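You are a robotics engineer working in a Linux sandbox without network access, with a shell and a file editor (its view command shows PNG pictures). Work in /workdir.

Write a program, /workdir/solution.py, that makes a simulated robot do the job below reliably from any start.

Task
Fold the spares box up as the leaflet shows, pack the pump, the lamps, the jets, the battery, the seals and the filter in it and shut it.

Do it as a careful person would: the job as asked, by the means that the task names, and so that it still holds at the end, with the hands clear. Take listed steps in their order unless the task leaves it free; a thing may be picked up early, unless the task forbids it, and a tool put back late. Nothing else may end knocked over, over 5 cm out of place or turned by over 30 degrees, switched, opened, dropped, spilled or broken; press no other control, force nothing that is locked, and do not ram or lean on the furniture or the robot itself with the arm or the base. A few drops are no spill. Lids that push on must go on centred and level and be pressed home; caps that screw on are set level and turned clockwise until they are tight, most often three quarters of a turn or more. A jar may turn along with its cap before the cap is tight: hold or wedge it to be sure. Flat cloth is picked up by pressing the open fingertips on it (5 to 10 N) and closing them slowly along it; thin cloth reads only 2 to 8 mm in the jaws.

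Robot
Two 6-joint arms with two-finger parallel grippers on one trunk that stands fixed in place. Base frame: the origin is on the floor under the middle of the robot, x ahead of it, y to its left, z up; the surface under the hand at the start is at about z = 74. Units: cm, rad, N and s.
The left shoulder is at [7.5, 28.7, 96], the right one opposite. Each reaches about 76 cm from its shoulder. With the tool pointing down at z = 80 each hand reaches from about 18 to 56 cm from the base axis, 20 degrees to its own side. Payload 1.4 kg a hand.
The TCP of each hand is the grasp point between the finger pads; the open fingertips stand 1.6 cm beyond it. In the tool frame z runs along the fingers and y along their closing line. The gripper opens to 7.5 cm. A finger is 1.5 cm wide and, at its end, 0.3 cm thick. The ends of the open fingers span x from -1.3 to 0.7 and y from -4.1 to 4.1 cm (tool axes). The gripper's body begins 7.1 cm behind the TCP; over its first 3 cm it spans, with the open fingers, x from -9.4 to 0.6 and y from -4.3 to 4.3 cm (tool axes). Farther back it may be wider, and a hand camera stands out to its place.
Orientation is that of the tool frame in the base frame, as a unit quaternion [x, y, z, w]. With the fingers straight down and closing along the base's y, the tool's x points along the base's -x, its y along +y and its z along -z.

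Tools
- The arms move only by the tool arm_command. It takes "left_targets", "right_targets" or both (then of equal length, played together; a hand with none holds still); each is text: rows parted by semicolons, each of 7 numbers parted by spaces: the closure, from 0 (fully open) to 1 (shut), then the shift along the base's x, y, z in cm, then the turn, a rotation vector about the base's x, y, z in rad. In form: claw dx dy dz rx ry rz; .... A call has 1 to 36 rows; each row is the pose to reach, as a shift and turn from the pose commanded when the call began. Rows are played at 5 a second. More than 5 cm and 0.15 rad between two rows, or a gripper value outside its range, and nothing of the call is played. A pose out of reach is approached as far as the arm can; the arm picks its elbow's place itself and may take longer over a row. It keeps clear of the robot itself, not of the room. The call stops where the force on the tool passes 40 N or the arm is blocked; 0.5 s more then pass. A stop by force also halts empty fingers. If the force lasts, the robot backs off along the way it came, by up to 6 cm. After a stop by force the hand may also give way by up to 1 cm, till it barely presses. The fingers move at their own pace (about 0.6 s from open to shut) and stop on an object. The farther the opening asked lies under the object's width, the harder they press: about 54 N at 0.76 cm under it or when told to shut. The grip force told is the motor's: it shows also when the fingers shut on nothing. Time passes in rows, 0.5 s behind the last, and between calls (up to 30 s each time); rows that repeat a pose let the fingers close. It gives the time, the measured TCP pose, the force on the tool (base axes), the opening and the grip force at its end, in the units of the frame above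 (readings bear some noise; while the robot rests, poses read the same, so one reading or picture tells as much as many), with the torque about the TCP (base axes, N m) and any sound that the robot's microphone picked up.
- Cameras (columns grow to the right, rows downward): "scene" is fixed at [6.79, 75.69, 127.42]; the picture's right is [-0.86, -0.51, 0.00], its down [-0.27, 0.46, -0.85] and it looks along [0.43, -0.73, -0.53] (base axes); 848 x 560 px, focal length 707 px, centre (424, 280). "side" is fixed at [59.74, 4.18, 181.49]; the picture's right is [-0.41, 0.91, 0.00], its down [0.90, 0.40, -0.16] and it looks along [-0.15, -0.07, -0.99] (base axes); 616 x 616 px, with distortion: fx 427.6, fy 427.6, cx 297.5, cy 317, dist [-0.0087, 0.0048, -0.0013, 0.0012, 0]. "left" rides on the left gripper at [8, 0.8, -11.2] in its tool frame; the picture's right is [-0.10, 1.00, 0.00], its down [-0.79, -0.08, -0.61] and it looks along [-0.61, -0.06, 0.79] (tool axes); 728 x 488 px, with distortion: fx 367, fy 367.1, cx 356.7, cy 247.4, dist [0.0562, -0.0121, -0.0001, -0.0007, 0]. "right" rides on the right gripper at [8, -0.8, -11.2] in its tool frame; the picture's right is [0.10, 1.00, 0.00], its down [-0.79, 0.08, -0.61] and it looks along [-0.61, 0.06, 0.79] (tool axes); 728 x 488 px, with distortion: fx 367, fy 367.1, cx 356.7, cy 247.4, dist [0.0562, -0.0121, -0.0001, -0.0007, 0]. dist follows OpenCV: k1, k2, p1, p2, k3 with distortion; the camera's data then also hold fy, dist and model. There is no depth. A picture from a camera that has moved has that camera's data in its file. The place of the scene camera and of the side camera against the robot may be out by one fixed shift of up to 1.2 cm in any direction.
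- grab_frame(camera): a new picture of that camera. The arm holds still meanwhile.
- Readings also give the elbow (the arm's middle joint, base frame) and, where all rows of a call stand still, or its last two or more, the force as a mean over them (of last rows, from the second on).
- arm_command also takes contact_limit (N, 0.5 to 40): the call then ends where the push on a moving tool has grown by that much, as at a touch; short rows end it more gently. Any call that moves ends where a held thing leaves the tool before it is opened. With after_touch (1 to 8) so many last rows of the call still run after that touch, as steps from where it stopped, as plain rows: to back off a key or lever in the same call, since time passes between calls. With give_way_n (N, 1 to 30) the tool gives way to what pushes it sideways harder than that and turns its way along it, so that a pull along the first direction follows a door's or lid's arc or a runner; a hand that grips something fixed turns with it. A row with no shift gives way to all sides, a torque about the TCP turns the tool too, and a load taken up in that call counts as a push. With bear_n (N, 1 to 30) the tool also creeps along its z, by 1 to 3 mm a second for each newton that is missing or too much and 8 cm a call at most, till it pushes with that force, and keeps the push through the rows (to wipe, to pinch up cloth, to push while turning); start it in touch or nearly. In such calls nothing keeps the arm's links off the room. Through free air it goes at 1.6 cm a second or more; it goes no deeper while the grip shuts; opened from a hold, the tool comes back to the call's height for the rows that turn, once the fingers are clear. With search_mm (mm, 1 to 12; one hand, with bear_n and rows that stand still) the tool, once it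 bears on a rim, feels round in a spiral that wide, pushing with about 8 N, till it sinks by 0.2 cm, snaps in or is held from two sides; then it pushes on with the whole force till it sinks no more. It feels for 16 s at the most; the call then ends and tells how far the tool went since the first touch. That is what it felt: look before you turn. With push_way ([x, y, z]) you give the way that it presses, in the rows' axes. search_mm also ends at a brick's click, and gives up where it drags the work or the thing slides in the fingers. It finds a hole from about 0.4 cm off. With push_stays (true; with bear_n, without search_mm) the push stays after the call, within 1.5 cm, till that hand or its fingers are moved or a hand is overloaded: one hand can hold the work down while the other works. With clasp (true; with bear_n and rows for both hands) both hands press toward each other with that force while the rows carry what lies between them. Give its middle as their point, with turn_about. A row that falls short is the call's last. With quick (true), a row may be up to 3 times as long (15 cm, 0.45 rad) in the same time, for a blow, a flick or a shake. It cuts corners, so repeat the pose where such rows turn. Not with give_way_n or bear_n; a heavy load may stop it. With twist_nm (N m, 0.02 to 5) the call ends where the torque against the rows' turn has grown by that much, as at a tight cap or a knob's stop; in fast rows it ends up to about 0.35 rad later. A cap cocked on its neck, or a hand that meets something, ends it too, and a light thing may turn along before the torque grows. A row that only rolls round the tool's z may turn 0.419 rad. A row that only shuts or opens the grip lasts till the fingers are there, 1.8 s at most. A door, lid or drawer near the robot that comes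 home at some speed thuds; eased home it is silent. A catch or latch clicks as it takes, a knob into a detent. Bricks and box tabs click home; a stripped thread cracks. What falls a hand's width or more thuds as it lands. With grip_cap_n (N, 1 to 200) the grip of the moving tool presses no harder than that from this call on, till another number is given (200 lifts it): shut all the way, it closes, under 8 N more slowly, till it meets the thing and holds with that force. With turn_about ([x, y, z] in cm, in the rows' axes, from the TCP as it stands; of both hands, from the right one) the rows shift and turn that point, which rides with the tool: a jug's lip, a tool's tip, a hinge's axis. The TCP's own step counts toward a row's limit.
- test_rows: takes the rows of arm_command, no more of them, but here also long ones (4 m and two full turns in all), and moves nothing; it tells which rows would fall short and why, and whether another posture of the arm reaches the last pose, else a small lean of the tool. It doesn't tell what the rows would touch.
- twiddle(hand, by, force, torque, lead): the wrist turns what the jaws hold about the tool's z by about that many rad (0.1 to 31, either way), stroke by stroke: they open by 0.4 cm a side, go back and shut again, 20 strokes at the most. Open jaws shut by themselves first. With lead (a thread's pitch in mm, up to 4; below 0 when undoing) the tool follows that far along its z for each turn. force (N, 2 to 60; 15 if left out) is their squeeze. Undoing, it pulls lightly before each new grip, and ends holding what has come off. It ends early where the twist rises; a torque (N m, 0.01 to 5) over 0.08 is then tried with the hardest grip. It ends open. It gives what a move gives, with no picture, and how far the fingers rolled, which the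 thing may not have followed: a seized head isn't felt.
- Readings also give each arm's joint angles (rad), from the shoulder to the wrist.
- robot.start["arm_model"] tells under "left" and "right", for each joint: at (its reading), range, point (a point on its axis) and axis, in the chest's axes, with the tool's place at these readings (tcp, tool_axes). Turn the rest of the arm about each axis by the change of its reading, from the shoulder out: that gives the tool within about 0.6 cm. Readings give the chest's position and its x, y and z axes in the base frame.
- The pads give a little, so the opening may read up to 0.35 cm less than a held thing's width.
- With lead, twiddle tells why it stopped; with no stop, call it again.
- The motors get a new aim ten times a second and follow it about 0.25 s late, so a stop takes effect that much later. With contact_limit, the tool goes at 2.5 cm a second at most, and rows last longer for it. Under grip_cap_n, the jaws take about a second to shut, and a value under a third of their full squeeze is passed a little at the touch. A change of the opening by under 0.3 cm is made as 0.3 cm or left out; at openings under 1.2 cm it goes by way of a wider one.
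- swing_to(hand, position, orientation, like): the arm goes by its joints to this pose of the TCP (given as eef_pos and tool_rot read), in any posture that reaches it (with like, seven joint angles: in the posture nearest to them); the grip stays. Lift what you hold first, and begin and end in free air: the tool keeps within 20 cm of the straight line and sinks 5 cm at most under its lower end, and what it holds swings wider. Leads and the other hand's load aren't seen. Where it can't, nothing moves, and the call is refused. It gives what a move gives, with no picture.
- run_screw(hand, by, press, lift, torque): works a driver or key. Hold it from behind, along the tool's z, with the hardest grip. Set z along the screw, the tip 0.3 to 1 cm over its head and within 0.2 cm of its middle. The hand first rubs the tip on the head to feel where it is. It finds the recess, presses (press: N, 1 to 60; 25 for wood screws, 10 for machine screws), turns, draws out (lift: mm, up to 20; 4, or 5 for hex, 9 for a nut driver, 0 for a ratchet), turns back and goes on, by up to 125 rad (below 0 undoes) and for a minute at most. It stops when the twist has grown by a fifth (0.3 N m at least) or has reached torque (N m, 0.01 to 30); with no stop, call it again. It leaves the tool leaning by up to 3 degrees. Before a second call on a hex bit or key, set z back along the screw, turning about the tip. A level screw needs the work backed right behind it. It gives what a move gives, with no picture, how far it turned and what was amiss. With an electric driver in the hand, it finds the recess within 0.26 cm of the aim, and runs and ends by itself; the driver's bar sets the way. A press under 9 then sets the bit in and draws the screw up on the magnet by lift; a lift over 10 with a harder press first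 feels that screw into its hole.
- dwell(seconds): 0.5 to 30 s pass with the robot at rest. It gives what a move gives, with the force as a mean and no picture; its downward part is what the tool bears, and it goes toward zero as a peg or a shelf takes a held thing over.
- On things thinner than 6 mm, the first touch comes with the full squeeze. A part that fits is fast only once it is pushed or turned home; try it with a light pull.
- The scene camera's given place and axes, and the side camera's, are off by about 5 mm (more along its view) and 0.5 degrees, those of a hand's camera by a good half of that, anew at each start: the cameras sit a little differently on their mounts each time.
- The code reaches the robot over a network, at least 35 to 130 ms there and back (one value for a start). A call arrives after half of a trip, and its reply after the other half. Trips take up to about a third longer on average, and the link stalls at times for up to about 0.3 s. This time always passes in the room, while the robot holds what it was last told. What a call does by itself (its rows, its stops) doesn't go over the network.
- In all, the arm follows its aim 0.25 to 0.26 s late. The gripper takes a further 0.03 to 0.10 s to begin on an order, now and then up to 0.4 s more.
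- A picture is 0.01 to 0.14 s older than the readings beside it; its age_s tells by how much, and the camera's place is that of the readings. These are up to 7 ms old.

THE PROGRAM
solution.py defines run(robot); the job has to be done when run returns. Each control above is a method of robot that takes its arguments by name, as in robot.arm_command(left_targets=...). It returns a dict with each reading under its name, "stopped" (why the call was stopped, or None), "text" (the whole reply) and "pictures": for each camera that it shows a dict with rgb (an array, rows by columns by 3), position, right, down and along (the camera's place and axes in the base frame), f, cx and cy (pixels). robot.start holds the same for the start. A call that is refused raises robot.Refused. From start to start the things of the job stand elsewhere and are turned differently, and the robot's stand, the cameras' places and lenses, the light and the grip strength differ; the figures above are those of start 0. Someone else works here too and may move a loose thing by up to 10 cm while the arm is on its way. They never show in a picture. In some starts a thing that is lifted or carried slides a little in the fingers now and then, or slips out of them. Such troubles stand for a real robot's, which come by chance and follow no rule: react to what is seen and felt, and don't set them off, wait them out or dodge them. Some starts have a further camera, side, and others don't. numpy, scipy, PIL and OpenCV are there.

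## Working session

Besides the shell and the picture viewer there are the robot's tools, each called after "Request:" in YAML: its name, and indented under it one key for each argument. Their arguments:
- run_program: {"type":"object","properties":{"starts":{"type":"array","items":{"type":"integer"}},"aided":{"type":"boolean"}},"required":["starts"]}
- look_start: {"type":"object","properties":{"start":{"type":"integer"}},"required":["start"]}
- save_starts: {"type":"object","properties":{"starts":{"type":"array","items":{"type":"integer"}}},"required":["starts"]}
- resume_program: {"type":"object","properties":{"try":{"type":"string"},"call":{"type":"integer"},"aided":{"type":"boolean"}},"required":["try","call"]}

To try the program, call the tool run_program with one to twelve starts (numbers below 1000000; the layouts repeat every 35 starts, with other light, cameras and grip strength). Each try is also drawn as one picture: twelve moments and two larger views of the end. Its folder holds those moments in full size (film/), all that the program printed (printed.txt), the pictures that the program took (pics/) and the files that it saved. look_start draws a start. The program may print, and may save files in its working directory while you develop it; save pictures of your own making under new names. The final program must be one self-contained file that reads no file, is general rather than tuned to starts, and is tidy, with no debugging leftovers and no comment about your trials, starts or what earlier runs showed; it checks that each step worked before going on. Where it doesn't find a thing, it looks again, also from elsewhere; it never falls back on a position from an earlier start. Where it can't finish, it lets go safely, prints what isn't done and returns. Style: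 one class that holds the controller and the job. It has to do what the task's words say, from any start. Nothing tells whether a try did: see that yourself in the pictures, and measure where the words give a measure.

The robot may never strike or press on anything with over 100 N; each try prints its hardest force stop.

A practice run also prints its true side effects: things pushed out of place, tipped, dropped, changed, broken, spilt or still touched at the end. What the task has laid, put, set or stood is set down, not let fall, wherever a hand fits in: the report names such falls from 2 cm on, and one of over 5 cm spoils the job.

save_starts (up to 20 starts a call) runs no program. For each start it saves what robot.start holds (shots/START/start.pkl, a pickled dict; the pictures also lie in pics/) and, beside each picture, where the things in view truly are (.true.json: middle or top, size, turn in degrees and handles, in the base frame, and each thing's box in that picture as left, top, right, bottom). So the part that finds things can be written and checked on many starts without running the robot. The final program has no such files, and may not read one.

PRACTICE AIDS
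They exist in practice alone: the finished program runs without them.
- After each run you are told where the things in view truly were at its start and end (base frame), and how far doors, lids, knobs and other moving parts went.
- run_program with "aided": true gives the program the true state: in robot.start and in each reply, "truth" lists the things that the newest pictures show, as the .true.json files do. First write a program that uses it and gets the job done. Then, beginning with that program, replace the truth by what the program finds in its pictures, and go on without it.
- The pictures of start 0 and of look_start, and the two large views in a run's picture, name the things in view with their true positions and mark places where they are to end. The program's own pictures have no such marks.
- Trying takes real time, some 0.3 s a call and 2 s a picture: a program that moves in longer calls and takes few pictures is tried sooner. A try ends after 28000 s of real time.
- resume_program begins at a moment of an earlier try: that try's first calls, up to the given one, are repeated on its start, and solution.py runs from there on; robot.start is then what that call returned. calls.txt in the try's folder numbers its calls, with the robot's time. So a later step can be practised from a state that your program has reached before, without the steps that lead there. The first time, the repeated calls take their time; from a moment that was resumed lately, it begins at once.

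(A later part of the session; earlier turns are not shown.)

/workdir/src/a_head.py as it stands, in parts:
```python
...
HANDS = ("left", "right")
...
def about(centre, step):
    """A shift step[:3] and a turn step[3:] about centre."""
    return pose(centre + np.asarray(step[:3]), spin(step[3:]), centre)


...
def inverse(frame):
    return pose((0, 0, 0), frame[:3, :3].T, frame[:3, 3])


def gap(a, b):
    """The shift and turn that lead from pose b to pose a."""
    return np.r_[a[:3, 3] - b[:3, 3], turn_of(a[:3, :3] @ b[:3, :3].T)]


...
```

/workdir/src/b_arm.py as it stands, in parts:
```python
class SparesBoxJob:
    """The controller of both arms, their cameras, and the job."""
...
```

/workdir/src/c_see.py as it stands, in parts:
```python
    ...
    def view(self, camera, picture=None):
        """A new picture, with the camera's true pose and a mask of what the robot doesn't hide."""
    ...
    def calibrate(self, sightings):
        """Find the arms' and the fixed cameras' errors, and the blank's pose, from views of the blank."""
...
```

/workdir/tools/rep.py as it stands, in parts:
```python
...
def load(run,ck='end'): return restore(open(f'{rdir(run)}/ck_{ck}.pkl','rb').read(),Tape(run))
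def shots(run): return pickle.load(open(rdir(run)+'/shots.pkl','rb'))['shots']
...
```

View /workdir/tmp/m.png

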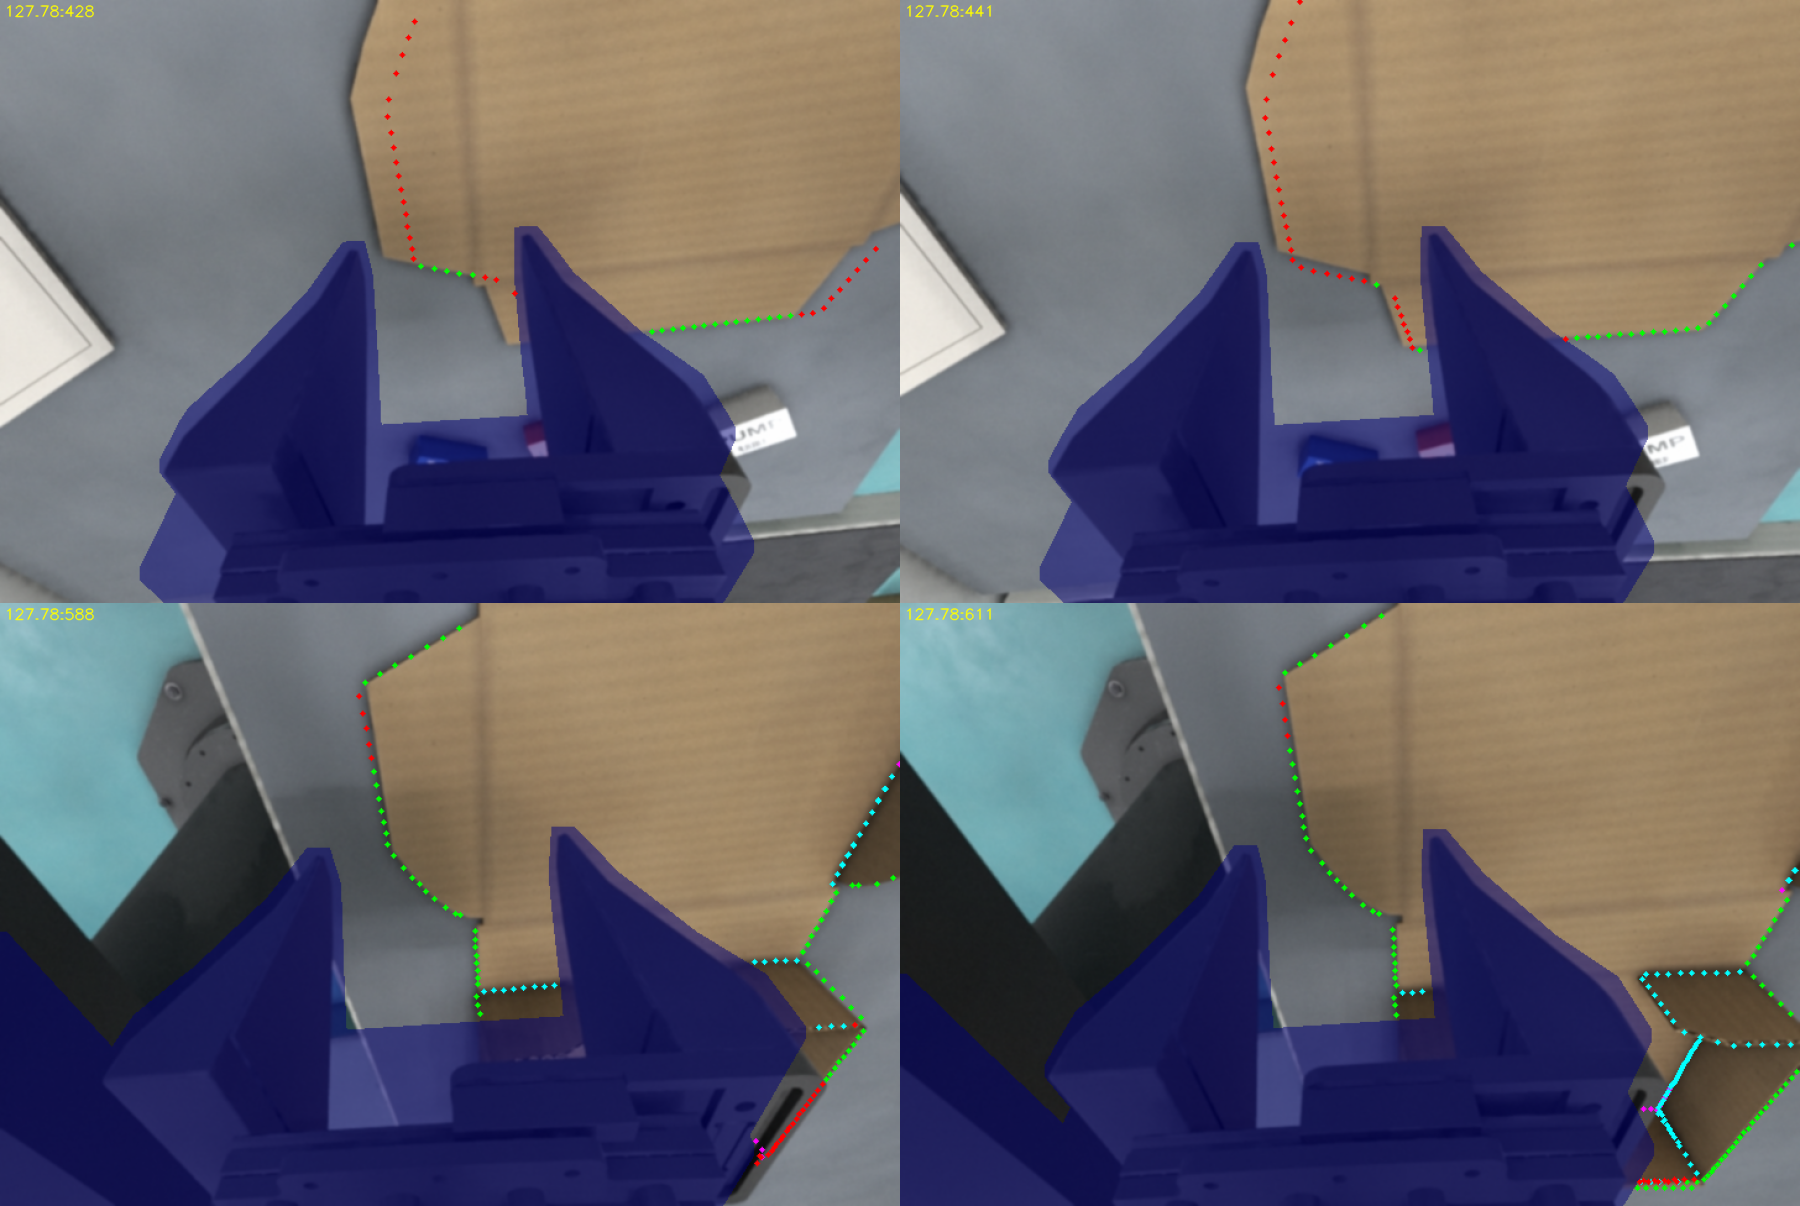

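```bash
cd /workdir && for r in runs/12[37]_start*; do echo "$r $(grep calib $r/dbg.txt | sed -E 's/ +/ /g' | cut -c1-190)"; done; sed -n '/    def look(/,$p' src/c_see.py; sed -n 1,78p src/c_see.py
```

```text
runs/123_start36  calib 22 res [6.8 4.2 3.4 4.6 2.5 3.1 3.1 3.2 3.2 3.1 2.1 2.7 6.6 4.8 3.4 2.3 4.4 4.1 5.8 4.2 3.5 3.9] lens [ 0.04 -0.28 -0.01] [ 0.11 0.05 -0.39]
runs/123_start42  calib 21 res [3.5 3.5 3.5 2.8 1.7 1.9 2. 1.7 2.7 2.2 3.1 3. 4.3 2.5 2.2 2.8 3.2 2.4 2.5 2.8 3.6] lens [ 0.15 -0.07 -0.38] [-0.04 -0.4 -0.04]
runs/123_start45  calib 20 res [5.7 4.7 3.6 2.8 2. 2.9 4.7 1.9 2.6 2.1 2.7 4.7 3. 3.5 3.6 3.8 3.1 3. 2.6 3.9] lens [-0.23 -0.09 0.07] [ 0.26 -0.03 -0.03]
runs/123_start47  calib 22 res [10.8 1.6 2.3 3.8 1.9 1.7 2.8 2.7 2.5 1.4 2.5 2.7 2.5 2. 1.1 2.6 2.5 2.1 2.4 2.1 3.6 3.8] lens [-0.01 0.27 0.22] [ 0.27 -0.14 -0.23]
runs/123_start51  calib 22 res [1.6 2.1 2.9 2.7 2.4 1.9 2. 2.2 3.5 2.6 0.7 2.3 4.2 1.9 1.4 1.1 2.8 1.8 2.3 2.3 0.9 2.3] lens [-0.04 0.25 0.12] [ 0.02 0.03 -0.34]
runs/123_start53  calib 21 res [0.5 0.9 2.2 2.3 1.3 1.2 2.2 1.8 2.3 2.1 2.3 2.6 2. 2.8 1.9 1.8 2.6 2.8 1.9 1.9 3.2] lens [ 0.04 -0.07 0.28] [ 0.12 -0.18 0.06]
runs/123_start54  calib 22 res [9.1 4.8 2.7 2.5 1.8 2.3 2.3 2.9 2.8 1.9 2.9 3.1 4.8 3. 1.5 1.8 2.5 1.6 3.6 2.9 2.7 4.2] lens [-0.01 -0.26 -0.45] [ 0.26 -0.09 0.45]
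runs/123_start58  calib 21 res [2.6 1.8 2.7 3.2 1.4 2.1 2.9 1.2 2.8 1.4 2.1 2.5 3.4 1.7 2.8 2.6 2.1 3.2 2.8 2.4 3.7] lens [-0.12 0.18 0.53] [ 0.01 -0.12 0.02]
runs/123_start60  calib 22 res [3.3 1.7 2.2 3. 1.6 1.9 1.5 1.6 1.7 1.8 1.7 2. 4.6 1.4 1.6 2.3 1.3 2.7 2.3 2.8 2. 4.6] lens [0.16 0.22 0.2 ] [-0.14 -0.19 -0.51]
runs/123_start65  calib 21 res [10.5 2.9 3.3 4.5 2.1 2.4 1.4 3.1 3.2 2.8 2.1 2.7 5.5 1.6 1.8 2.7 2.2 2.4 3.3 2.5 4.4] lens [-0.07 -0.12 -0.13] [0.29 0. 0.01]
runs/123_start67  calib 21 res [12.2 8.5 6.2 3.4 3.5 5.1 4.4 5.2 7.2 5.2 2.3 7.9 10.6 4.2 2.6 4.9 2.5 3.6 4. 4.7 3. ] lens [0.06 0.12 0.48] [-0.19 0.11 0.02]
runs/123_start68  calib 21 res [7.2 2.6 3.2 3.9 2. 1.7 2.2 1.9 2.6 2.2 2.2 2.7 4.3 2.2 1.7 2.8 2.7 2.7 1.7 2.5 4.1] lens [-0.24 0.1 -0.12] [ 0.3 -0.17 -0.21]
runs/127_start102  calib 21 res [6.3 8. 4.3 2.8 2. 3.6 3.6 4.5 6. 4.2 3. 6.7 8.2 3.5 2.1 4.5 1.7 3. 3.5 4.4 3.8] lens [0.08 0.23 0.2 ] [ 0.15 -0.33 0.01]
runs/127_start70  calib 21 res [3.8 1.3 2.8 3.8 1.4 1.9 4.2 2.4 3.1 1.8 1.4 2.1 5.6 3.8 1.9 2.1 2.4 3.8 3.1 2.4 4.4] lens [-0.06 -0.04 0.06] [0.29 0.13 0.24]
runs/127_start72  calib 22 res [19.7 9.9 2.4 6.7 1.7 2.4 2.6 2.9 3.5 3.2 2.2 2.4 3.4 1.9 1.7 4.1 4.2 4.6 1.6 4. 4.9 6.8] lens [ 0.18 0.44 -0.32] [-0.05 -0.02 -0.07]
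runs/127_start73  calib 21 res [11.3 5.3 6.2 3.7 4. 4.7 3.7 5.3 4.4 4.8 5.5 4.7 6.5 1.8 1.3 2.6 3.6 3.8 2.4 3. 4.7] lens [-0.43 0.17 -0.13] [-0.4 -0.04 0.35]
runs/127_start74  calib 20 res [3.3 2.1 2.8 3.3 1.3 2.9 1.2 3.8 2.2 2.3 4. 1.9 1.9 2.7 2.3 2.7 2.7 2.7 2.9 3.6] lens [ 0.04 -0.14 -0.37] [ 0.03 -0.1 0.1 ]
runs/127_start75  calib 21 res [ 3.6 3.6 5.8 4.3 3.1 2.4 4.2 7.4 4.6 2.1 3.5 8.8 10.3 4.4 4.5 4.8 4.6 2.8 4.4 6.2 5.1] lens [-0.22 0.14 -0.01] [-0.7 -0.05 -0.44]
runs/127_start76  calib 22 res [13.1 15. 4.5 5.3 3.6 3.6 5.3 3.6 6.5 4.3 4. 2.6 5.7 4.5 5.7 4.4 4.7 3.8 3.9 4.2 4.6 3.2] lens [ 0.23 -0.11 0.11] [-0.06 0.03 -0.14]
runs/127_start77  calib 21 res [3.2 6.5 3.3 3.1 2.9 2.2 2.4 1.5 2.6 3.2 2.8 2.8 4.3 2.7 1.6 3.6 4.1 2.8 4. 4.1 4.3] lens [ 0.17 0.22 -0.19] [ 0.06 -0.06 -0.04]
runs/127_start78  calib 21 res [13.9 9.4 3.7 7.8 3.7 2.4 3.5 4.7 4. 3.6 5.5 4.4 4.2 3.4 5.3 5.5 6.1 8.2 5.7 9.6 11. ] lens [0.09 0.08 0.18] [ 0.02 0.33 -0.13]
runs/127_start79  calib 20 res [4.9 4.4 3.7 2.5 4. 4.9 5.3 4.1 5.3 6.4 6.3 1.5 2.7 2.4 3.2 3.4 1.9 3. 4. 5.2] lens [ 0.14 -0.3 0.38] [-0.09 -0.02 0.2 ]
runs/127_start80  calib 20 res [5.2 2. 3.1 3.9 1.3 2.1 2.6 2.9 2.6 1.6 3. 5.3 1.2 2.3 2.5 3.3 2. 2.4 3. 5.8] lens [ 0.23 -0.14 -0.44] [-0. 0.24 0.13]
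runs/127_start86  calib 22 res [0.3 0.7 2.3 1.8 1.6 1.4 1.6 3. 3.4 3. 1.5 1.8 2.2 1. 1.2 1.4 1.9 2. 2.5 2.3 0.9 1.8] lens [ 0.29 0.06 -0.35] [-0.25 0.37 -0.2 ]
    def look(self, hand, held=()):
        """Measure the box, its creases other than the held ones, and where this hand truly is beside it."""
        self.take_stock(hand)
        for attempt, needed in enumerate((0.5, 0.48, 0.45, 0.35)):
            self.drift[hand] = np.eye(4)
            views = [self.view(camera) for camera in (hand, *self.fixed[:attempt + 1])]
            told = views[0]["pose"]
            fit = self.track(views, held)
            if fit["share"] > needed and fit["first share"] > needed - 0.15 and fit["hits"] > 40:
                self.box, self.folds = pose((*fit["box"][:2, 3], TABLE), rot("z", heading(fit["box"]))), fit["folds"]
                self.drift[hand], self.watcher = views[0]["pose"] @ inverse(told), hand
                return views
            if attempt == 1:
                self.move(hand, self.above(hand, self.aim(hand), 8))
            elif attempt == 2:
                self.move(hand, self.overlook(hand))
            self.rest(1)
        raise Unfinished("the box can't be made out")

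    def overlook(self, hand, height=25):
        """A pose from which a hand's camera sees the box."""
        way = 1 if hand == "right" else -1
        return pose((np.clip(self.box[0, 3] - 2, 34, 40), -14 * way + 6, TABLE + height), rot("z", 55 * way) @ DOWN)

    def locate_view(self, view):
        """A view's pose against the flat blank, with its information matrix, or None."""
        for search in (False, True):
            box = self.find_box([view], heading(self.box) + np.arange(-12, 13, 3), self.folds) if search else self.box
            if box is not None:
                moved = dict(view)
                fit = self.fit_box([moved], box, self.folds, np.full(6, 1e-5), dict.fromkeys(CREASES, 0.01),
                                   lambda _: np.repeat((1.5, 0.06), 3), (60, 45, 30, 20, 12, 7, 4, 3, 3))
                if fit["share"] > 0.6 and fit["hits"] > 50:
                    return {**moved, "in box": inverse(box) @ moved["pose"], "information": fit["information"][-6:, -6:]}
        return None

    def calibrate(self, sightings):
        """Find the arms' and the fixed cameras' errors, and the blank's pose, from views of the blank."""
        spread = np.r_[5, 5, 0.2, np.tile(np.r_[np.full(6, 0.03), 0.02, 0.02, 0.03], 2),
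                       np.tile([0.9, 0.9, 0.9, 0.008, 0.008, 0.008], len(self.fixed))]
        first = self.box
        for hand in HANDS:
            self.drift[hand] = np.eye(4)
        roots = []
        for view in sightings:
            play = np.r_[np.full(3, 0.12), np.full(3, 0.004)] if view["camera"] in HANDS else np.full(6, 1e-4)
            roots.append(np.linalg.cholesky(np.linalg.inv(np.linalg.inv(view["information"]) + np.diag(play ** 2))).T)

        def residuals(x):
            self.box = about(first[:3, 3], np.r_[x[:2], 0, 0, 0, x[2]]) @ first
            for k, hand in enumerate(HANDS):
                self.arm_error[hand] = x[3 + 9 * k:12 + 9 * k]
            for k, camera in enumerate(self.fixed):
                self.lens_error[camera] = about(np.zeros(3), x[21 + 6 * k:27 + 6 * k])
            result = [x / spread]
            for view, root in zip(sightings, roots):
                self.place(view)
                measured = {**view, "pose": self.box @ view["in box"]}
                result.append(root @ np.r_[self.pivot(measured) - self.pivot(view), gap(measured["pose"], view["pose"])[3:]])
            return np.concatenate(result)

        best = least_squares(residuals, np.zeros(len(spread)), x_scale=spread, loss="soft_l1", f_scale=2.0, max_nfev=12)
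        return residuals(best.x)[len(spread):].reshape(-1, 6)

    def survey_poses(self, hand):
        """Poses of many kinds from which a hand's camera sees the blank and the table beside it."""
        way = 1 if hand == "right" else -1
        middle = np.clip(apply(self.box, (-3, 5, 0)), (34, -5, TABLE), (39, 5, TABLE))
        stances = [(0, -8, 18, 0, 0), (0, -8, 12, 40, 0), (2, -2, 9, 90, 0), (8, -5, 9, 80, 25), (-3, -3, 9, 50, 25),
                   (-2, -5, 9, 0, 0), (0, -18, 9, 90, 0), (12, -26, 14, 50, 25), (2, -38, 16, 55, 0)]
        poses = [pose(middle + (x, way * y, z), rot("z", way * turn) @ rot("y", -lean) @ DOWN) for x, y, z, turn, lean in stances]
        return [target for target in poses if self.reaches(hand, target)]

    def find_blank(self):
        self.move_both({hand: [0, self.home(hand)] for hand in HANDS})
        for hand in (None, *HANDS):
            if hand:
                self.move(hand, self.overlook(hand))
            box = self.find_box([self.view(camera) for camera in (*HANDS, *self.fixed)], np.arange(0, 360, 4), self.folds)
            if hand:
                self.park(hand)
            if box is not None:
                self.box = box
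                return
        raise Unfinished("the blank isn't to be seen")

    def survey(self):
        """Find the blank, the table and the cartons, and set the arms and cameras right by the blank."""
        self.find_blank()
        if abs(heading(self.box)) > 90:
            self.swap_sides()
        for _ in range(3):
            views = [self.view(camera) for camera in (*self.fixed, *HANDS)]
            first = self.locate_view(views[0])
            for hand in HANDS:
                for target in self.survey_poses(hand):
                    self.move(hand, target)
                    views.append(self.view(hand))
                self.park(hand)
                shifts = [self.lens_shift(view) for view in views if view["camera"] == hand]
                self.lens_error[hand] = pose(np.median(shifts, 0))
            last = self.locate_view(self.view("scene"))
            if first and last and np.linalg.norm(apply(last["in box"] @ inverse(first["in box"]), (0, 0, 0))) < 1.0:
                sightings = [sighting for sighting in map(self.locate_view, views) if sighting]
                if all(sum(sighting["camera"] == hand for sighting in sightings) >= 4 for hand in HANDS):
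                    break
            self.find_blank()
        else:
            raise Unfinished("the blank can't be measured")
        self.calibrate(sightings)
        for view in views:
            self.place(view)
        self.table = self.find_table(views)
        self.note_cartons(views)

    # ---------------------------------------------------------------- pictures

    def camera_pose(self, picture):
        return self.mirrored(pose(picture["position"], rotation_of([picture["right"], picture["down"], picture["along"]])))

    def view(self, camera, picture=None):
        """A new picture, with the camera's true pose and a mask of what the robot doesn't hide."""
        if picture is None:
            picture = self.robot.grab_frame(camera=self.limb(camera))["pictures"][self.limb(camera)]
        smooth = gaussian_filter(np.asarray(picture["rgb"], np.float32), (0.7, 0.7, 0))
        view = {"camera": camera, "rgb": smooth, "fx": picture["f"], "fy": self.mirror * picture.get("fy", picture["f"]),
                "cx": picture["cx"], "cy": picture["cy"], "dist": picture.get("dist", np.zeros(5)) * np.array([1, 1, self.mirror, 1, 1]),
                "warm": smooth[..., 0] - smooth[..., 2], "light": smooth.mean(2),
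                "tint": np.log((smooth[..., 0] + 6) / (smooth[..., 2] + 6)), "told": self.camera_pose(picture)}
        if camera in HANDS:
            view["joints"] = self.solve(camera, view["told"] @ inverse(self.mount[camera]), self.joints(camera))[0]
        self.place(view)
        view["clear"] = self.unhidden(view)
        return view

    def place(self, view):
        camera = view["camera"]
        if camera in HANDS:
            view["pose"] = self.real(camera, view["joints"]) @ self.mount[camera] @ self.lens_error[camera]
        else:
            view["pose"] = view["told"] @ self.lens_error[camera]

    def unhidden(self, view):
        lumps = [cuboid((-6, 16.6), (-41, 41), (84, 92))]
        for hand in HANDS:
            own = hand == view["camera"]
            joints = view["joints"] if own else self.joints(hand)
            parts = gripper_parts(self.width(hand))
            lumps += [apply(self.real(hand, joints), part) for part in (parts[:-1] if own else parts)]
            _, points, axes = self.forward(hand, joints)
            links = [*points[:5], points[4] + 6 * axes[4] * self.chain[hand]["sense"] * self.mirror]
            ball = cuboid((-3, 3), (-3, 3), (-3, 3))
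            lumps += [np.vstack([a + ball, b + ball]) for a, b in zip(links, links[1:]) if not own]
        hidden = np.zeros(view["light"].shape, np.uint8)
        for lump in lumps:
            points = (lump[:, None, None] + np.linspace(0, 1, 5)[:, None] * (lump[None] - lump[:, None])[:, :, None])
            points = points.reshape(-1, 3)
            points = points[apply(inverse(view["pose"]), points)[:, 2] > 1.0]
            if len(points) > 2:
                pixels = np.clip(project(view, points), -3000, 3000).astype(np.int32)
                cv2.fillConvexPoly(hidden, cv2.convexHull(pixels), 1)
        hidden = cv2.dilate(hidden, np.ones((11, 11) if view["camera"] in HANDS else (5, 5)))
        return (hidden == 0).astype(np.float32)

    def lens_shift(self, view):
        """How far a hand camera sits from its given place, by the outline of the open fingers."""
        hand, half = view["camera"], self.width(view["camera"]) / 2
        z = np.linspace(-3.5, 1.0, 10)
        thick = np.array([1.77, 1.57, 1.35, 1.15, 0.94, 0.76, 0.67, 0.58, 0.47, 0.39])
        deep = np.array([4.08, 3.68, 3.35, 3.03, 2.71, 2.44, 2.16, 1.76, 1.41, 0.9])
        lines = np.array([np.stack(np.broadcast_arrays(x, s * (half + y), z), 1)
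                          for s in (1, -1) for x, y in ((0.6, thick), (-deep, 0))])
        level = np.log(view["light"] + 10)

        def seen(shift):
            return project({**view, "pose": self.mount[hand] @ pose(shift)}, lines)

        shift = np.zeros(3)
        for reach in (20, 10, 4):
            pixels = seen(shift)
            normals = np.gradient(pixels, axis=1)[..., ::-1] * (1, -1)
            normals *= np.sign(normals * (pixels - pixels[[1, 0, 3, 2]]))[..., :1] / np.linalg.norm(normals, axis=2)[..., None]
            offsets = np.arange(-reach - 2, reach + 2.1, 0.5)
            values = sample(level, (pixels[:, :, None] + offsets[:, None] * normals[:, :, None]).reshape(40, -1, 2))
            found, height = peak(values[:, 4:] - values[:, :-4], offsets[2:-2])
            shift = least_squares(
                lambda x: np.r_[(((seen(x) - pixels) * normals).sum(2).ravel() - found)[height > 0.1] * 4 / reach, x / 0.4],
                shift, loss="soft_l1").x
        return shift

    # ---------------------------------------------------------------- the box in pictures
```

```bash
cd /workdir && ls tools tmp/*.py | tr '\n' ' '; grep -l "calibrate" tools/*.py tmp/*.py exp/*.py; ls runs/127_start78/pics | head -64 | grep png | tr '\n' ' '; nproc; free -g | head -2
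```

```text
tmp/a.py tmp/blk.py tmp/c1.py tmp/c2.py tmp/c3.py tmp/c4.py tmp/c5.py tmp/c6.py tmp/e1.py tmp/ff.py tmp/ff2.py tmp/l1.py tmp/l2.py tmp/l3.py tmp/o2.py tmp/p1.py tmp/p2.py tmp/r1.py tmp/r2.py tmp/r3.py tmp/r4.py tmp/t.py tmp/t16.py tmp/tr.py tmp/tr2.py tmp/tr3.py tmp/u1.py tmp/u16.py tmp/u17.py tmp/w1.py tmp/w2.py tmp/w3.py tmp/w4.py  tools: brief.sh build.py calib1.py cam.py crops.py draw.py ed.py flatfit.py kin.py lg.sh log.sh montage.py off.py ortho.py ov.py pl.sh rep.py stiff.py sum.py t1.py truth.py tools/t1.py
exp/x1.py
000_left.png 000_right.png 000_scene.png 000_side.png 002_left.png 003_right.png 004_scene.png 005_side.png 006_scene.png 007_side.png 008_left.png 009_right.png 011_left.png 014_left.png 016_left.png 018_left.png 021_left.png 023_left.png 026_left.png 028_left.png 030_left.png 034_right.png 036_right.png 039_right.png 041_right.png 043_right.png 046_right.png 048_right.png 051_right.png 053_right.png 055_scene.png 058_left.png 2
               total        used        free      shared  buff/cache   available
Mem:               3           0           3           0           0           3
```

```bash
cd /workdir && cat > tools/sight.py <<'EOF'
"""sight.py RUN.START ... : replay the survey's pictures -> tmp/sight/RUN.START.pkl (state + sightings)"""
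import sys;sys.path.insert(0,'/workdir/tools')
from rep import *
os.makedirs('/workdir/tmp/sight',exist_ok=True)
for r in sys.argv[1:]:
    s=load(r,1);H=shots(r);h=H[0];assert h['call'][0]=='note'
    cams=h['call'][1];s.robot.k=h['grab']-1
    true=next(x['true box'] for x in H if 'true box' in x) if False else None
    for k in HANDS: s.arm_error[k]=np.zeros(9)
    lens={k:s.lens_error[k] for k in HANDS}
    s.lens_error={k:np.eye(4) for k in s.lens_error}
    views=[s.view(c) for c in cams]
    s.lens_error.update(lens)
    S=[x for x in map(s.locate_view,views) if x]
    for x in S:
        for k in ('rgb','warm','light','tint','clear'): x.pop(k)
    d={k:v for k,v in s.__dict__.items() if k!='robot'}
    pickle.dump((d,S),open(f'/workdir/tmp/sight/{r}.pkl','wb'));print(r,len(S),flush=True)
EOF
(python3 tools/sight.py 127.{78,72,76,73,75,102,80,86} 123.{67,47,54,65} > tmp/s1.txt 2>&1 &) ; python3 tools/sight.py 127.{70,74,77,79} 123.{36,42,45,53,58,60,68} 2>&1 | tail -12; sleep 15; cat tmp/s1.txt
```

```text
127.70 21
127.74 20
127.77 21
127.79 20
123.36 22
123.42 21
123.45 20
123.53 20
123.58 21
123.60 22
123.68 21
127.78 21
127.72 22
127.76 22
127.73 21
127.75 21
127.102 21
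127.80 20
127.86 22
123.67 21
123.47 22
123.54 22
123.65 21
```

```bash
cd /workdir && cat > tmp/k1.py <<'EOF'
import sys,time;sys.path.insert(0,'/workdir/tools')
from rep import *
import scipy.optimize as so, re
base=so.least_squares
def variant(name):
    def ls(f,x0,**k):
        if name=='old': r=base(f,x0,**k)
        elif name=='long': r=base(f,x0,**{**k,'max_nfev':200})
        elif name=='two':
            r=base(f,x0,x_scale=k['x_scale'],max_nfev=6);r=base(f,r.x,**{**k,'max_nfev':12})
        elif name=='lin': r=base(f,x0,x_scale=k['x_scale'],max_nfev=8)
        ls.r=r;return r
    return ls
for f in sorted(glob.glob('/workdir/tmp/sight/*.pkl')):
    r=f.split('/')[-1][:-4]
    if sys.argv[1:] and r not in sys.argv[1:]: continue
    st=r.split('.')[1]
    for name in ('old','two','lin'):
        d,S=pickle.load(open(f,'rb'));s=SparesBoxJob.__new__(SparesBoxJob);s.__dict__.update(d)
        b0=s.box.copy();s.box=about(s.box[:3,3],np.r_[0.5,0.5,0,0,0,0.005])@s.box
        least_squares=variant(name);c=time.process_time();res=s.calibrate(S);n=np.linalg.norm(res,axis=1)
        print(r,name,'cost %.0f nfev %d cpu %.1f'%(least_squares.r.cost,least_squares.r.nfev,time.process_time()-c),'dbox',gap(s.box,b0)[[0,1,5]]*(1,1,57),'res',n[:2].round(1),'hands rms %.1f max %.1f'%(np.sqrt((n[2:]**2).mean()),n[2:].max()),flush=True)
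EOF
python3 tmp/k1.py 127.78 127.72 127.76 123.67 127.86 127.75
```

```text
Traceback (most recent call last):
  File "/workdir/tmp/k1.py", line 22, in <module>
    print(r,name,'cost %.0f nfev %d cpu %.1f'%(least_squares.r.cost,least_squares.r.nfev,time.process_time()-c),'dbox',gap(s.box,b0)[[0,1,5]]*(1,1,57),'res',n[:2].round(1),'hands rms %.1f max %.1f'%(np.sqrt((n[2:]**2).mean()),n[2:].max()),flush=True)
                                               ^^^^^^^^^^^^^^^
AttributeError: 'function' object has no attribute 'r'
```

```bash
cd /workdir && sed -i 's/least_squares=variant(name);/import rep;rep.least_squares=least_squares=variant(name);/' tmp/k1.py && python3 tmp/k1.py 127.78 127.72 127.76 123.67 127.86 127.75
```

```text
123.67 old cost 143 nfev 12 cpu 2.8 dbox [-0.3   0.24  0.07] res [11.9  6.3] hands rms 3.8 max 8.3
123.67 two cost 72 nfev 4 cpu 2.6 dbox [-0.99  0.7   1.12] res [0.6 0.7] hands rms 2.3 max 4.9
123.67 lin cost 88 nfev 7 cpu 1.8 dbox [-0.94  0.54  0.88] res [1.1 1.1] hands rms 2.4 max 5.0
127.72 old cost 120 nfev 12 cpu 2.4 dbox [ 0.18 -0.14 -0.01] res [11.3  2.2] hands rms 3.2 max 6.1
127.72 two cost 75 nfev 4 cpu 2.6 dbox [-0.16 -0.41 -0.05] res [0.2 0.4] hands rms 2.8 max 4.7
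127.72 lin cost 90 nfev 7 cpu 1.8 dbox [-0.19 -0.45 -0.07] res [0.2 0.4] hands rms 2.8 max 4.4
127.75 old cost 79 nfev 12 cpu 2.3 dbox [-0.26 -0.26  0.71] res [3.5 2.2] hands rms 2.7 max 4.9
127.75 two cost 66 nfev 4 cpu 2.5 dbox [-0.47  0.05  1.09] res [0.4 0.9] hands rms 2.3 max 3.6
127.75 lin cost 77 nfev 7 cpu 1.7 dbox [-0.47  0.05  1.07] res [0.5 1. ] hands rms 2.3 max 3.6
127.76 old cost 299 nfev 12 cpu 2.9 dbox [-0.32  0.42 -0.12] res [45.9 12.1] hands rms 4.2 max 6.2
127.76 two cost 73 nfev 5 cpu 2.9 dbox [-0.15  0.77  0.47] res [1.4 0.6] hands rms 2.2 max 3.9
127.76 lin cost 88 nfev 7 cpu 1.9 dbox [-0.18  0.67  0.27] res [2.1 0.9] hands rms 2.3 max 3.9
127.78 old cost 205 nfev 12 cpu 3.0 dbox [-0.23 -0.37 -0.3 ] res [13.7 11.5] hands rms 4.5 max 8.6
127.78 two cost 94 nfev 5 cpu 2.7 dbox [-0.9  -1.08 -1.55] res [2.2 0.7] hands rms 2.7 max 5.3
127.78 lin cost 125 nfev 8 cpu 2.0 dbox [-0.94 -0.99 -1.26] res [3.1 1. ] hands rms 2.8 max 4.9
127.86 old cost 82 nfev 12 cpu 2.7 dbox [-0.08 -0.03 -0.  ] res [4.6 4.7] hands rms 2.8 max 3.7
127.86 two cost 42 nfev 4 cpu 2.7 dbox [0.02 0.   0.03] res [0.2 0.5] hands rms 2.0 max 3.3
127.86 lin cost 46 nfev 6 cpu 1.6 dbox [0.03 0.01 0.03] res [0.3 0.5] hands rms 2.0 max 3.1
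```

```bash
cd /workdir && cat > tmp/k2.py <<'EOF'
import sys,time;sys.path.insert(0,'/workdir/tools')
from rep import *
import rep, scipy.optimize as so
base=so.least_squares
def ls(f,x0,**k):
    r=base(f,x0,x_scale=k['x_scale'],max_nfev=6);r=base(f,r.x,**{**k,'max_nfev':12});ls.r=r;return r
rep.least_squares=ls
for f in sorted(glob.glob('/workdir/tmp/sight/*.pkl')):
    r=f.split('/')[-1][:-4]
    d,S=pickle.load(open(f,'rb'));s=SparesBoxJob.__new__(SparesBoxJob);s.__dict__.update(d)
    b0=s.box.copy();res=s.calibrate(S);n=np.linalg.norm(res,axis=1)
    h=next(h for h in shots(r) if 'true box' in h);tb=h['true box']
    e=lambda b:gap(b,tb)[[0,1,5]]*(1,1,57)
    print(r,'m',s.mirror,'old',e(b0),'new',e(s.box),'cost %.0f rms %.1f'%(ls.r.cost,np.sqrt((n[2:]**2).mean())),'L',np.degrees(s.arm_error['left']).round(1),'R',np.degrees(s.arm_error['right']).round(1),flush=True)
EOF
python3 tmp/k2.py | sed -E 's/ +/ /g'
```

```text
123.36 m 1 old [ 0.25 0.12 -0.03] new [-0.02 0.63 0.75] cost 54 rms 2.1 L [-1.4 -0.6 0.6 1.1 -0.5 2.2 0.5 -0.3 1.3] R [ 1.6 -3. 2.2 -3.6 0.9 0.7 1.6 -0. 0.6]
123.42 m 1 old [-0.82 -0.8 -0.92] new [-0.99 -0.95 -1.33] cost 59 rms 2.4 L [ 1.3 -2.1 1.6 -0.8 -0.7 0.3 1.1 -0.1 0.5] R [-0.5 -0.6 0.4 2.8 1.3 -2.4 0.6 0.4 1.8]
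123.45 m 1 old [-0.17 0.06 0.5 ] new [-0.45 -0.14 0.56] cost 48 rms 2.3 L [-0.3 -1.1 0.9 0.1 -1.4 0.9 0.7 -0.2 0.7] R [ 1. -1.6 1.3 -0.8 1.5 -0.5 1. -0.3 1. ]
123.47 m -1 old [ 0.44 -0.01 0.01] new [ 0.27 -0.14 0.17] cost 48 rms 2.1 L [ 1.1 -1.7 0.8 -2.2 1.8 0.7 0.7 0.2 1. ] R [ 0.6 -1.6 0.8 -2.3 1. -4.1 0.6 1. 0.3]
123.53 m 1 old [-1.02 -0.46 -0.68] new [-0.99 -0.39 -0.64] cost 43 rms 2.1 L [ 0.9 -1.5 1.4 -0. 0.8 1.5 0.8 0. 1.1] R [-0.7 -0.7 0.8 2.4 -0. 0.6 0.7 -0. 2.1]
123.54 m 1 old [-1.6 0.02 -0.63] new [-2.15 -0.12 -0.64] cost 52 rms 2.1 L [-0.2 -1.2 1.3 2.9 -1.1 0.1 0.8 0.3 1.2] R [ 0.6 -1.8 1.7 2.9 0.8 -0.1 0.8 0.8 1.2]
123.58 m 1 old [0.49 0.63 0.39] new [0.29 0.55 0.37] cost 53 rms 2.3 L [ 0.3 -0.3 0.1 -0.5 1.7 -2.8 0.2 -0.3 0.1] R [ 1.3 -2.2 1.3 -2.8 0.9 1.9 1.2 -0.1 0.8]
123.60 m 1 old [ 0.3 -0.12 -0.33] new [-0.05 -0.42 -0.34] cost 41 rms 1.9 L [-0.1 -1.2 0.9 -0.9 -0.7 5.3 0.7 -0.5 0.3] R [-0.3 -2.4 1.4 -1.4 -0.5 -2.6 1.3 0.3 1. ]
123.65 m 1 old [-0.89 0.16 -0.1 ] new [-1.37 -0.09 0.02] cost 53 rms 2.2 L [-0. -0.4 0.3 3.3 -0.3 -0.4 0.6 0. 1.6] R [ 0.5 -2.3 2. 0.3 0. -2.8 1.1 0.5 0.5]
123.67 m 1 old [-0.36 0.87 1.48] new [-1.35 1.57 2.6 ] cost 72 rms 2.3 L [-2.3 -0.6 0.9 3.1 -0.9 -1.3 0.5 0.4 1.4] R [ 2.5 -2.7 2. -3. -0.3 0.3 1.3 0.1 0.3]
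123.68 m -1 old [-0.14 0.17 -0.31] new [-0.51 0.15 -0.21] cost 52 rms 2.3 L [ 1.2 -1.9 1.4 -0.7 3.1 0.9 1.2 -0. 1. ] R [ 0.2 -2. 1.9 -0.7 -0. 1.8 0.9 0.1 1.1]
127.102 m 1 old [-0.51 0.89 1.28] new [-1.33 1.57 2.64] cost 66 rms 2.2 L [-2.3 -0.5 0.7 3.5 -1. -1.2 0.5 0.2 2.1] R [ 2.4 -2.3 1.6 -2.6 -0.3 -0.1 1.1 0.2 0.6]
127.70 m 1 old [0.01 0.18 0.49] new [-0.29 0.1 0.82] cost 56 rms 2.5 L [-0.5 -0.4 0.3 1.1 -0.6 3.1 0.5 -0.5 1.2] R [ 0.6 -2.3 2. -2. 0.4 -1.3 1. 0. 0.7]
127.72 m 1 old [-0.66 -0.08 -0.42] new [-0.83 -0.49 -0.47] cost 75 rms 2.8 L [ 1. -1.4 1.1 -0.2 1.1 2.5 0.7 0. 0.6] R [ 1.8 -2.4 2.2 -0.1 3.7 -4.8 1.6 -0.2 1. ]
127.73 m 1 old [ 0.3 -0.8 -0.61] new [ 0.54 -1.39 -1.62] cost 60 rms 2.0 L [ 1.9 -2.6 1.7 -4.5 -0.8 1.4 1.3 0.1 0.1] R [-1.4 -0.4 -0. 1.6 2. -0.1 0.6 0.2 2.5]
127.74 m 1 old [-0.11 0.5 0.91] new [-0.36 0.55 1.28] cost 52 rms 2.3 L [-0.4 -0.2 0.5 1.2 1.3 0.9 0. -0.1 0.9] R [ 1.5 -2.6 1.9 -2.5 1.4 1.8 1.4 -0.1 1.1]
127.75 m 1 old [-0.19 0.42 -0.11] new [-0.66 0.47 0.98] cost 66 rms 2.3 L [-2.1 -1.2 1.2 1.7 -2. 6.3 0.9 -0.5 1.8] R [ 1.3 -3.5 3. -2.7 1.1 0.6 1.7 0.1 1.1]
127.76 m 1 old [-0.03 0.68 1.53] new [-0.18 1.45 2. ] cost 73 rms 2.2 L [-0.4 -0.4 0.4 2.1 2.7 -5.4 0.5 -0.1 1.1] R [ 2.2 -2.5 1.8 -4.1 0.2 1.5 1. 0.4 -0. ]
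127.77 m 1 old [-0.77 -0.53 -0.87] new [-1.02 -1.01 -1.39] cost 67 rms 2.6 L [ 1.3 -1.6 1.3 -0.9 -0.8 0. 0.9 -0.1 0.1] R [-0.4 -0.3 0.7 2.8 1.4 -2.4 0.4 -0.1 1.4]
127.78 m 1 old [-0.65 -0.63 -1.22] new [-1.56 -1.71 -2.77] cost 94 rms 2.7 L [ 4.2 -2.4 1.3 -3.2 3.1 0.7 1.4 0.2 0.2] R [-1.9 -0.3 1.3 4. 1.6 0.6 0. 0.4 0.7]
127.79 m 1 old [-0.98 -0.16 0.21] new [-1.59 -0.14 0.05] cost 59 rms 2.5 L [ 0.9 -1.4 1.2 2.1 2.3 2.2 1.2 -0.2 1.2] R [-0.1 -1.2 1.3 1.9 -0.1 2.4 0.7 0.6 1. ]
127.80 m 1 old [0.07 0.01 0.22] new [-0.43 -0.29 0.26] cost 46 rms 2.2 L [ 0. -0.8 0.5 0.3 -1.3 1. 0.6 -0.2 0.9] R [ 0.9 -2.3 1.5 -0.9 1.8 -0.5 1.5 -0.1 0.3]
127.86 m 1 old [-0.55 0.01 -0.46] new [-0.54 0.01 -0.43] cost 42 rms 2.0 L [ 0.2 -1.1 0.7 0.5 0.5 -0.3 1. -0.2 2.4] R [ 0.6 -1.9 1.6 -0.9 0.4 -0.5 0.7 0.1 0.9]
```

```bash
cd /workdir && cat > tmp/k3.py <<'EOF'
import sys,time;sys.path.insert(0,'/workdir/tools')
from rep import *
for r in sys.argv[1:]:
    d,S=pickle.load(open(f'/workdir/tmp/sight/{r}.pkl','rb'));s=SparesBoxJob.__new__(SparesBoxJob);s.__dict__.update(d)
    tb=next(h for h in shots(r) if 'true box' in h)['true box'];print(r)
    for v in S:
        c=v['camera']
        if c not in HANDS: print(c,gap(tb@v['in box'],v['told'])*(1,1,1,57.3,57.3,57.3));continue
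        T=tb@v['in box']@inverse(s.mount[c]@s.lens_error[c]);R=v['told']@inverse(s.mount[c]);g=gap(T,R)
        sd=np.sqrt(np.diag(np.linalg.inv(v['information'])))
        print(c[0],v['joints'].round(1),'dp',g[:3],'dr',np.degrees(g[3:]).round(1),'tool',np.degrees(R[:3,:3].T@g[3:]).round(1),'sd %.2f'%sd[:3].max())
EOF
python3 tmp/k3.py 127.78 123.67 | sed -E 's/ +/ /g'
```

```text
127.78
scene [-0.34 0.05 0.57 0.08 -0.09 -0.67]
side [ 0.88 -0.02 0.2 0.54 0.05 0.31]
l [-0. 0. 1.7 1.4 1.6 -0. ] dp [0.45 0.22 0.19] dr [ 2.4 -2.9 -0.5] tool [-2.4 -2.9 0.5] sd 0.30
r [ 0. 0.1 1.7 1.4 1.6 -0. ] dp [ 0.1 0.27 -0.2 ] dr [-1.4 4.6 0.3] tool [ 1.4 4.6 -0.3] sd 0.19
l [0.6 0.8 0.9 1.4 1.6 0.6] dp [ 0.16 -1.03 -0.1 ] dr [ 1.1 -4.4 -0.4] tool [-1.2 -4.4 0.4] sd 0.13
l [ 0.7 0.9 1.1 1.2 1.6 -0. ] dp [ 0.28 -0.93 -0.07] dr [ 0.6 -4. -0.4] tool [-3. -2.7 0.5] sd 0.07
l [ 0.8 1.1 0.7 1.3 1.6 -0.7] dp [ 0.02 -1. -0.06] dr [ 0.1 -4.1 -0.2] tool [-4.1 0.1 0.2] sd 0.08
l [ 0.6 0.9 1.2 0.8 1.3 -0.8] dp [-0.02 -0.67 0.23] dr [ 1.1 -4.2 0.3] tool [-4. 0.3 1.5] sd 0.09
l [ 0.8 0.5 1.8 0.4 1.5 -0.1] dp [ 0.01 -0.92 0.49] dr [ 0.2 -4. 0.6] tool [-3.1 -2.4 0.8] sd 0.06
l [0.7 0.9 1.2 1.1 1.6 0.7] dp [ 0.05 -1.04 -0.24] dr [ 0.7 -4.4 -0.7] tool [-0.7 -4.4 0.8] sd 0.06
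l [ 0.6 0.6 1.7 0.9 1.6 -1. ] dp [ 0.06 -0.87 0.33] dr [ 0.9 -4.3 -0.7] tool [-4.3 0.9 0.7] sd 0.04
l [ 0.2 0.6 1.5 0.8 1.3 -0.7] dp [ 0.14 -0.42 0.61] dr [ 2.4 -3.4 0.2] tool [-3.9 -0.3 1.6] sd 0.22
l [ 0. 0.4 1.6 1.1 1.6 -0.9] dp [-0.06 -0.26 0.05] dr [ 2.2 -3.5 -0.3] tool [-4.1 -0.3 0.3] sd 0.28
r [0.4 0.6 1.3 1.2 1.6 0.4] dp [ 0.37 -1.02 -0.11] dr [-3.7 3.8 0.3] tool [ 3.7 3.8 -0.2] sd 0.14
r [ 0.5 0.6 1.5 1. 1.6 -0.2] dp [ 0.42 -1.23 0.02] dr [-4.1 3.8 0.2] tool [ 0.7 5.6 -0.1] sd 0.06
r [ 0.7 0.8 1.3 1. 1.6 -0.9] dp [ 0.63 -1.53 -0.02] dr [-4.8 3.1 0.3] tool [-3.1 4.8 -0.2] sd 0.07
r [ 0.4 0.7 1.5 0.7 1.2 -1. ] dp [ 0.04 -0.99 -0.77] dr [-4. 4.4 0.2] tool [-3.4 4.7 1.4] sd 0.05
r [ 0.6 0.3 2.1 0.3 1.5 -0.2] dp [ 0.61 -1.56 -1.05] dr [-4.8 3.6 -0.1] tool [0.4 6. 0. ] sd 0.03
r [0.5 0.6 1.6 0.9 1.6 0.5] dp [ 0.57 -1.23 -0.08] dr [-4.3 3.7 0.5] tool [ 4.2 3.8 -0.5] sd 0.09
r [-0.1 0.6 1.4 0.8 1.2 -0.9] dp [-0.33 0.51 -0.7 ] dr [-0.9 5.3 -0. ] tool [-3.2 4.1 1.5] sd 0.08
r [-0.2 0.5 1.5 1.1 1.6 -1.2] dp [ 0.02 1.08 -0.12] dr [0.3 5.4 0.3] tool [-4.6 2.8 -0.3] sd 0.15
123.67
scene [ 0.69 -0.75 0.79 0.65 -0.09 -0.96]
side [ 0.05 -0.59 -0.27 -0.25 -0.27 -0.53]
l [-0. 0. 1.7 1.4 1.6 -0. ] dp [ 0.15 -0.21 0.06] dr [-1.2 3.8 -1.7] tool [1.2 3.8 1.7] sd 0.11
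r [-0. 0. 1.7 1.4 1.6 -0. ] dp [-0.3 0.34 -0. ] dr [ 0.5 -2.8 -0.7] tool [-0.5 -2.8 0.7] sd 0.54
l [0.4 0.5 1.4 1.2 1.6 0.4] dp [ 0.08 0.77 -0.1 ] dr [ 0.9 3.8 -1.5] tool [-0.9 3.8 1.5] sd 0.10
l [ 0.5 0.6 1.5 1. 1.6 -0.2] dp [ 0.24 0.94 -0.04] dr [ 1.5 3.9 -1.3] tool [1.3 3.9 1.3] sd 0.17
l [ 0.7 0.8 1.3 1. 1.6 -0.9] dp [ 0.19 0.85 -0.9 ] dr [ 1.5 2.6 -0.9] tool [2.6 1.5 0.9] sd 0.37
l [ 0.4 0.7 1.5 0.7 1.2 -0.9] dp [ 0.13 0.85 -0.53] dr [ 1.1 3.8 -1.8] tool [4. 1.7 0.2] sd 0.09
l [ 0.6 0.3 2.1 0.3 1.5 -0.2] dp [ 0.26 1.33 -0.67] dr [ 2.3 3.6 -2.1] tool [2. 4.1 1.3] sd 0.16
l [0.5 0.6 1.6 0.9 1.6 0.5] dp [ 0.21 0.84 -0.06] dr [ 1.6 3.8 -1.8] tool [-1.5 3.8 1.7] sd 0.10
l [ 0.3 0.4 1.9 0.8 1.6 -1.2] dp [ 0.21 0.53 -0.15] dr [ 0.5 4. -1.8] tool [4. 0.6 1.9] sd 0.10
l [-0.1 0.6 1.5 0.8 1.2 -0.9] dp [ 0.17 -0.33 -0.47] dr [-1.3 3.7 -1.8] tool [4.1 1.4 0.1] sd 0.09
l [-0.2 0.5 1.6 1.1 1.6 -1.2] dp [ 0.56 -0.59 -0.31] dr [-3. 2.9 -1.5] tool [ 4. -0.8 1.5] sd 0.08
r [0.6 0.8 1. 1.4 1.6 0.6] dp [-0.27 0.5 -0.28] dr [ 1.8 -2.2 -0.6] tool [-1.8 -2.2 0.6] sd 0.11
r [ 0.7 0.9 1.1 1.2 1.6 -0. ] dp [-0.31 0.59 -0.05] dr [ 1.5 -1.5 -0.8] tool [-0.2 -2.2 0.8] sd 0.09
r [ 0.6 0.9 1.2 0.8 1.3 -0.8] dp [-0.5 0.49 0.37] dr [ 1.1 -2.1 -0.4] tool [ 1.9 -1.4 -0.5] sd 0.03
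r [ 0.8 0.5 1.8 0.4 1.5 -0.1] dp [-0.4 0.61 0.42] dr [ 1.6 -1.3 -0.3] tool [ 0.1 -2. 0.3] sd 0.04
r [0.7 0.8 1.2 1.1 1.6 0.7] dp [-0.34 0.7 -0.12] dr [ 1.6 -2. -0.5] tool [-1.6 -2. 0.5] sd 0.11
r [ 0.6 0.6 1.7 0.9 1.6 -1. ] dp [-0.59 0.61 0.15] dr [ 1.9 -1.6 -0.3] tool [ 1.6 -1.9 0.3] sd 0.46
r [ 0.2 0.6 1.5 0.8 1.3 -0.7] dp [-0.52 0.49 0.39] dr [ 0.7 -2.6 -0.1] tool [ 1.4 -2.2 -0.6] sd 0.13
r [ 0. 0.4 1.6 1.1 1.6 -0.9] dp [-0.77 0.23 0.55] dr [ 0.4 -2.8 -0.8] tool [ 2.1 -2. 0.8] sd 0.57
```

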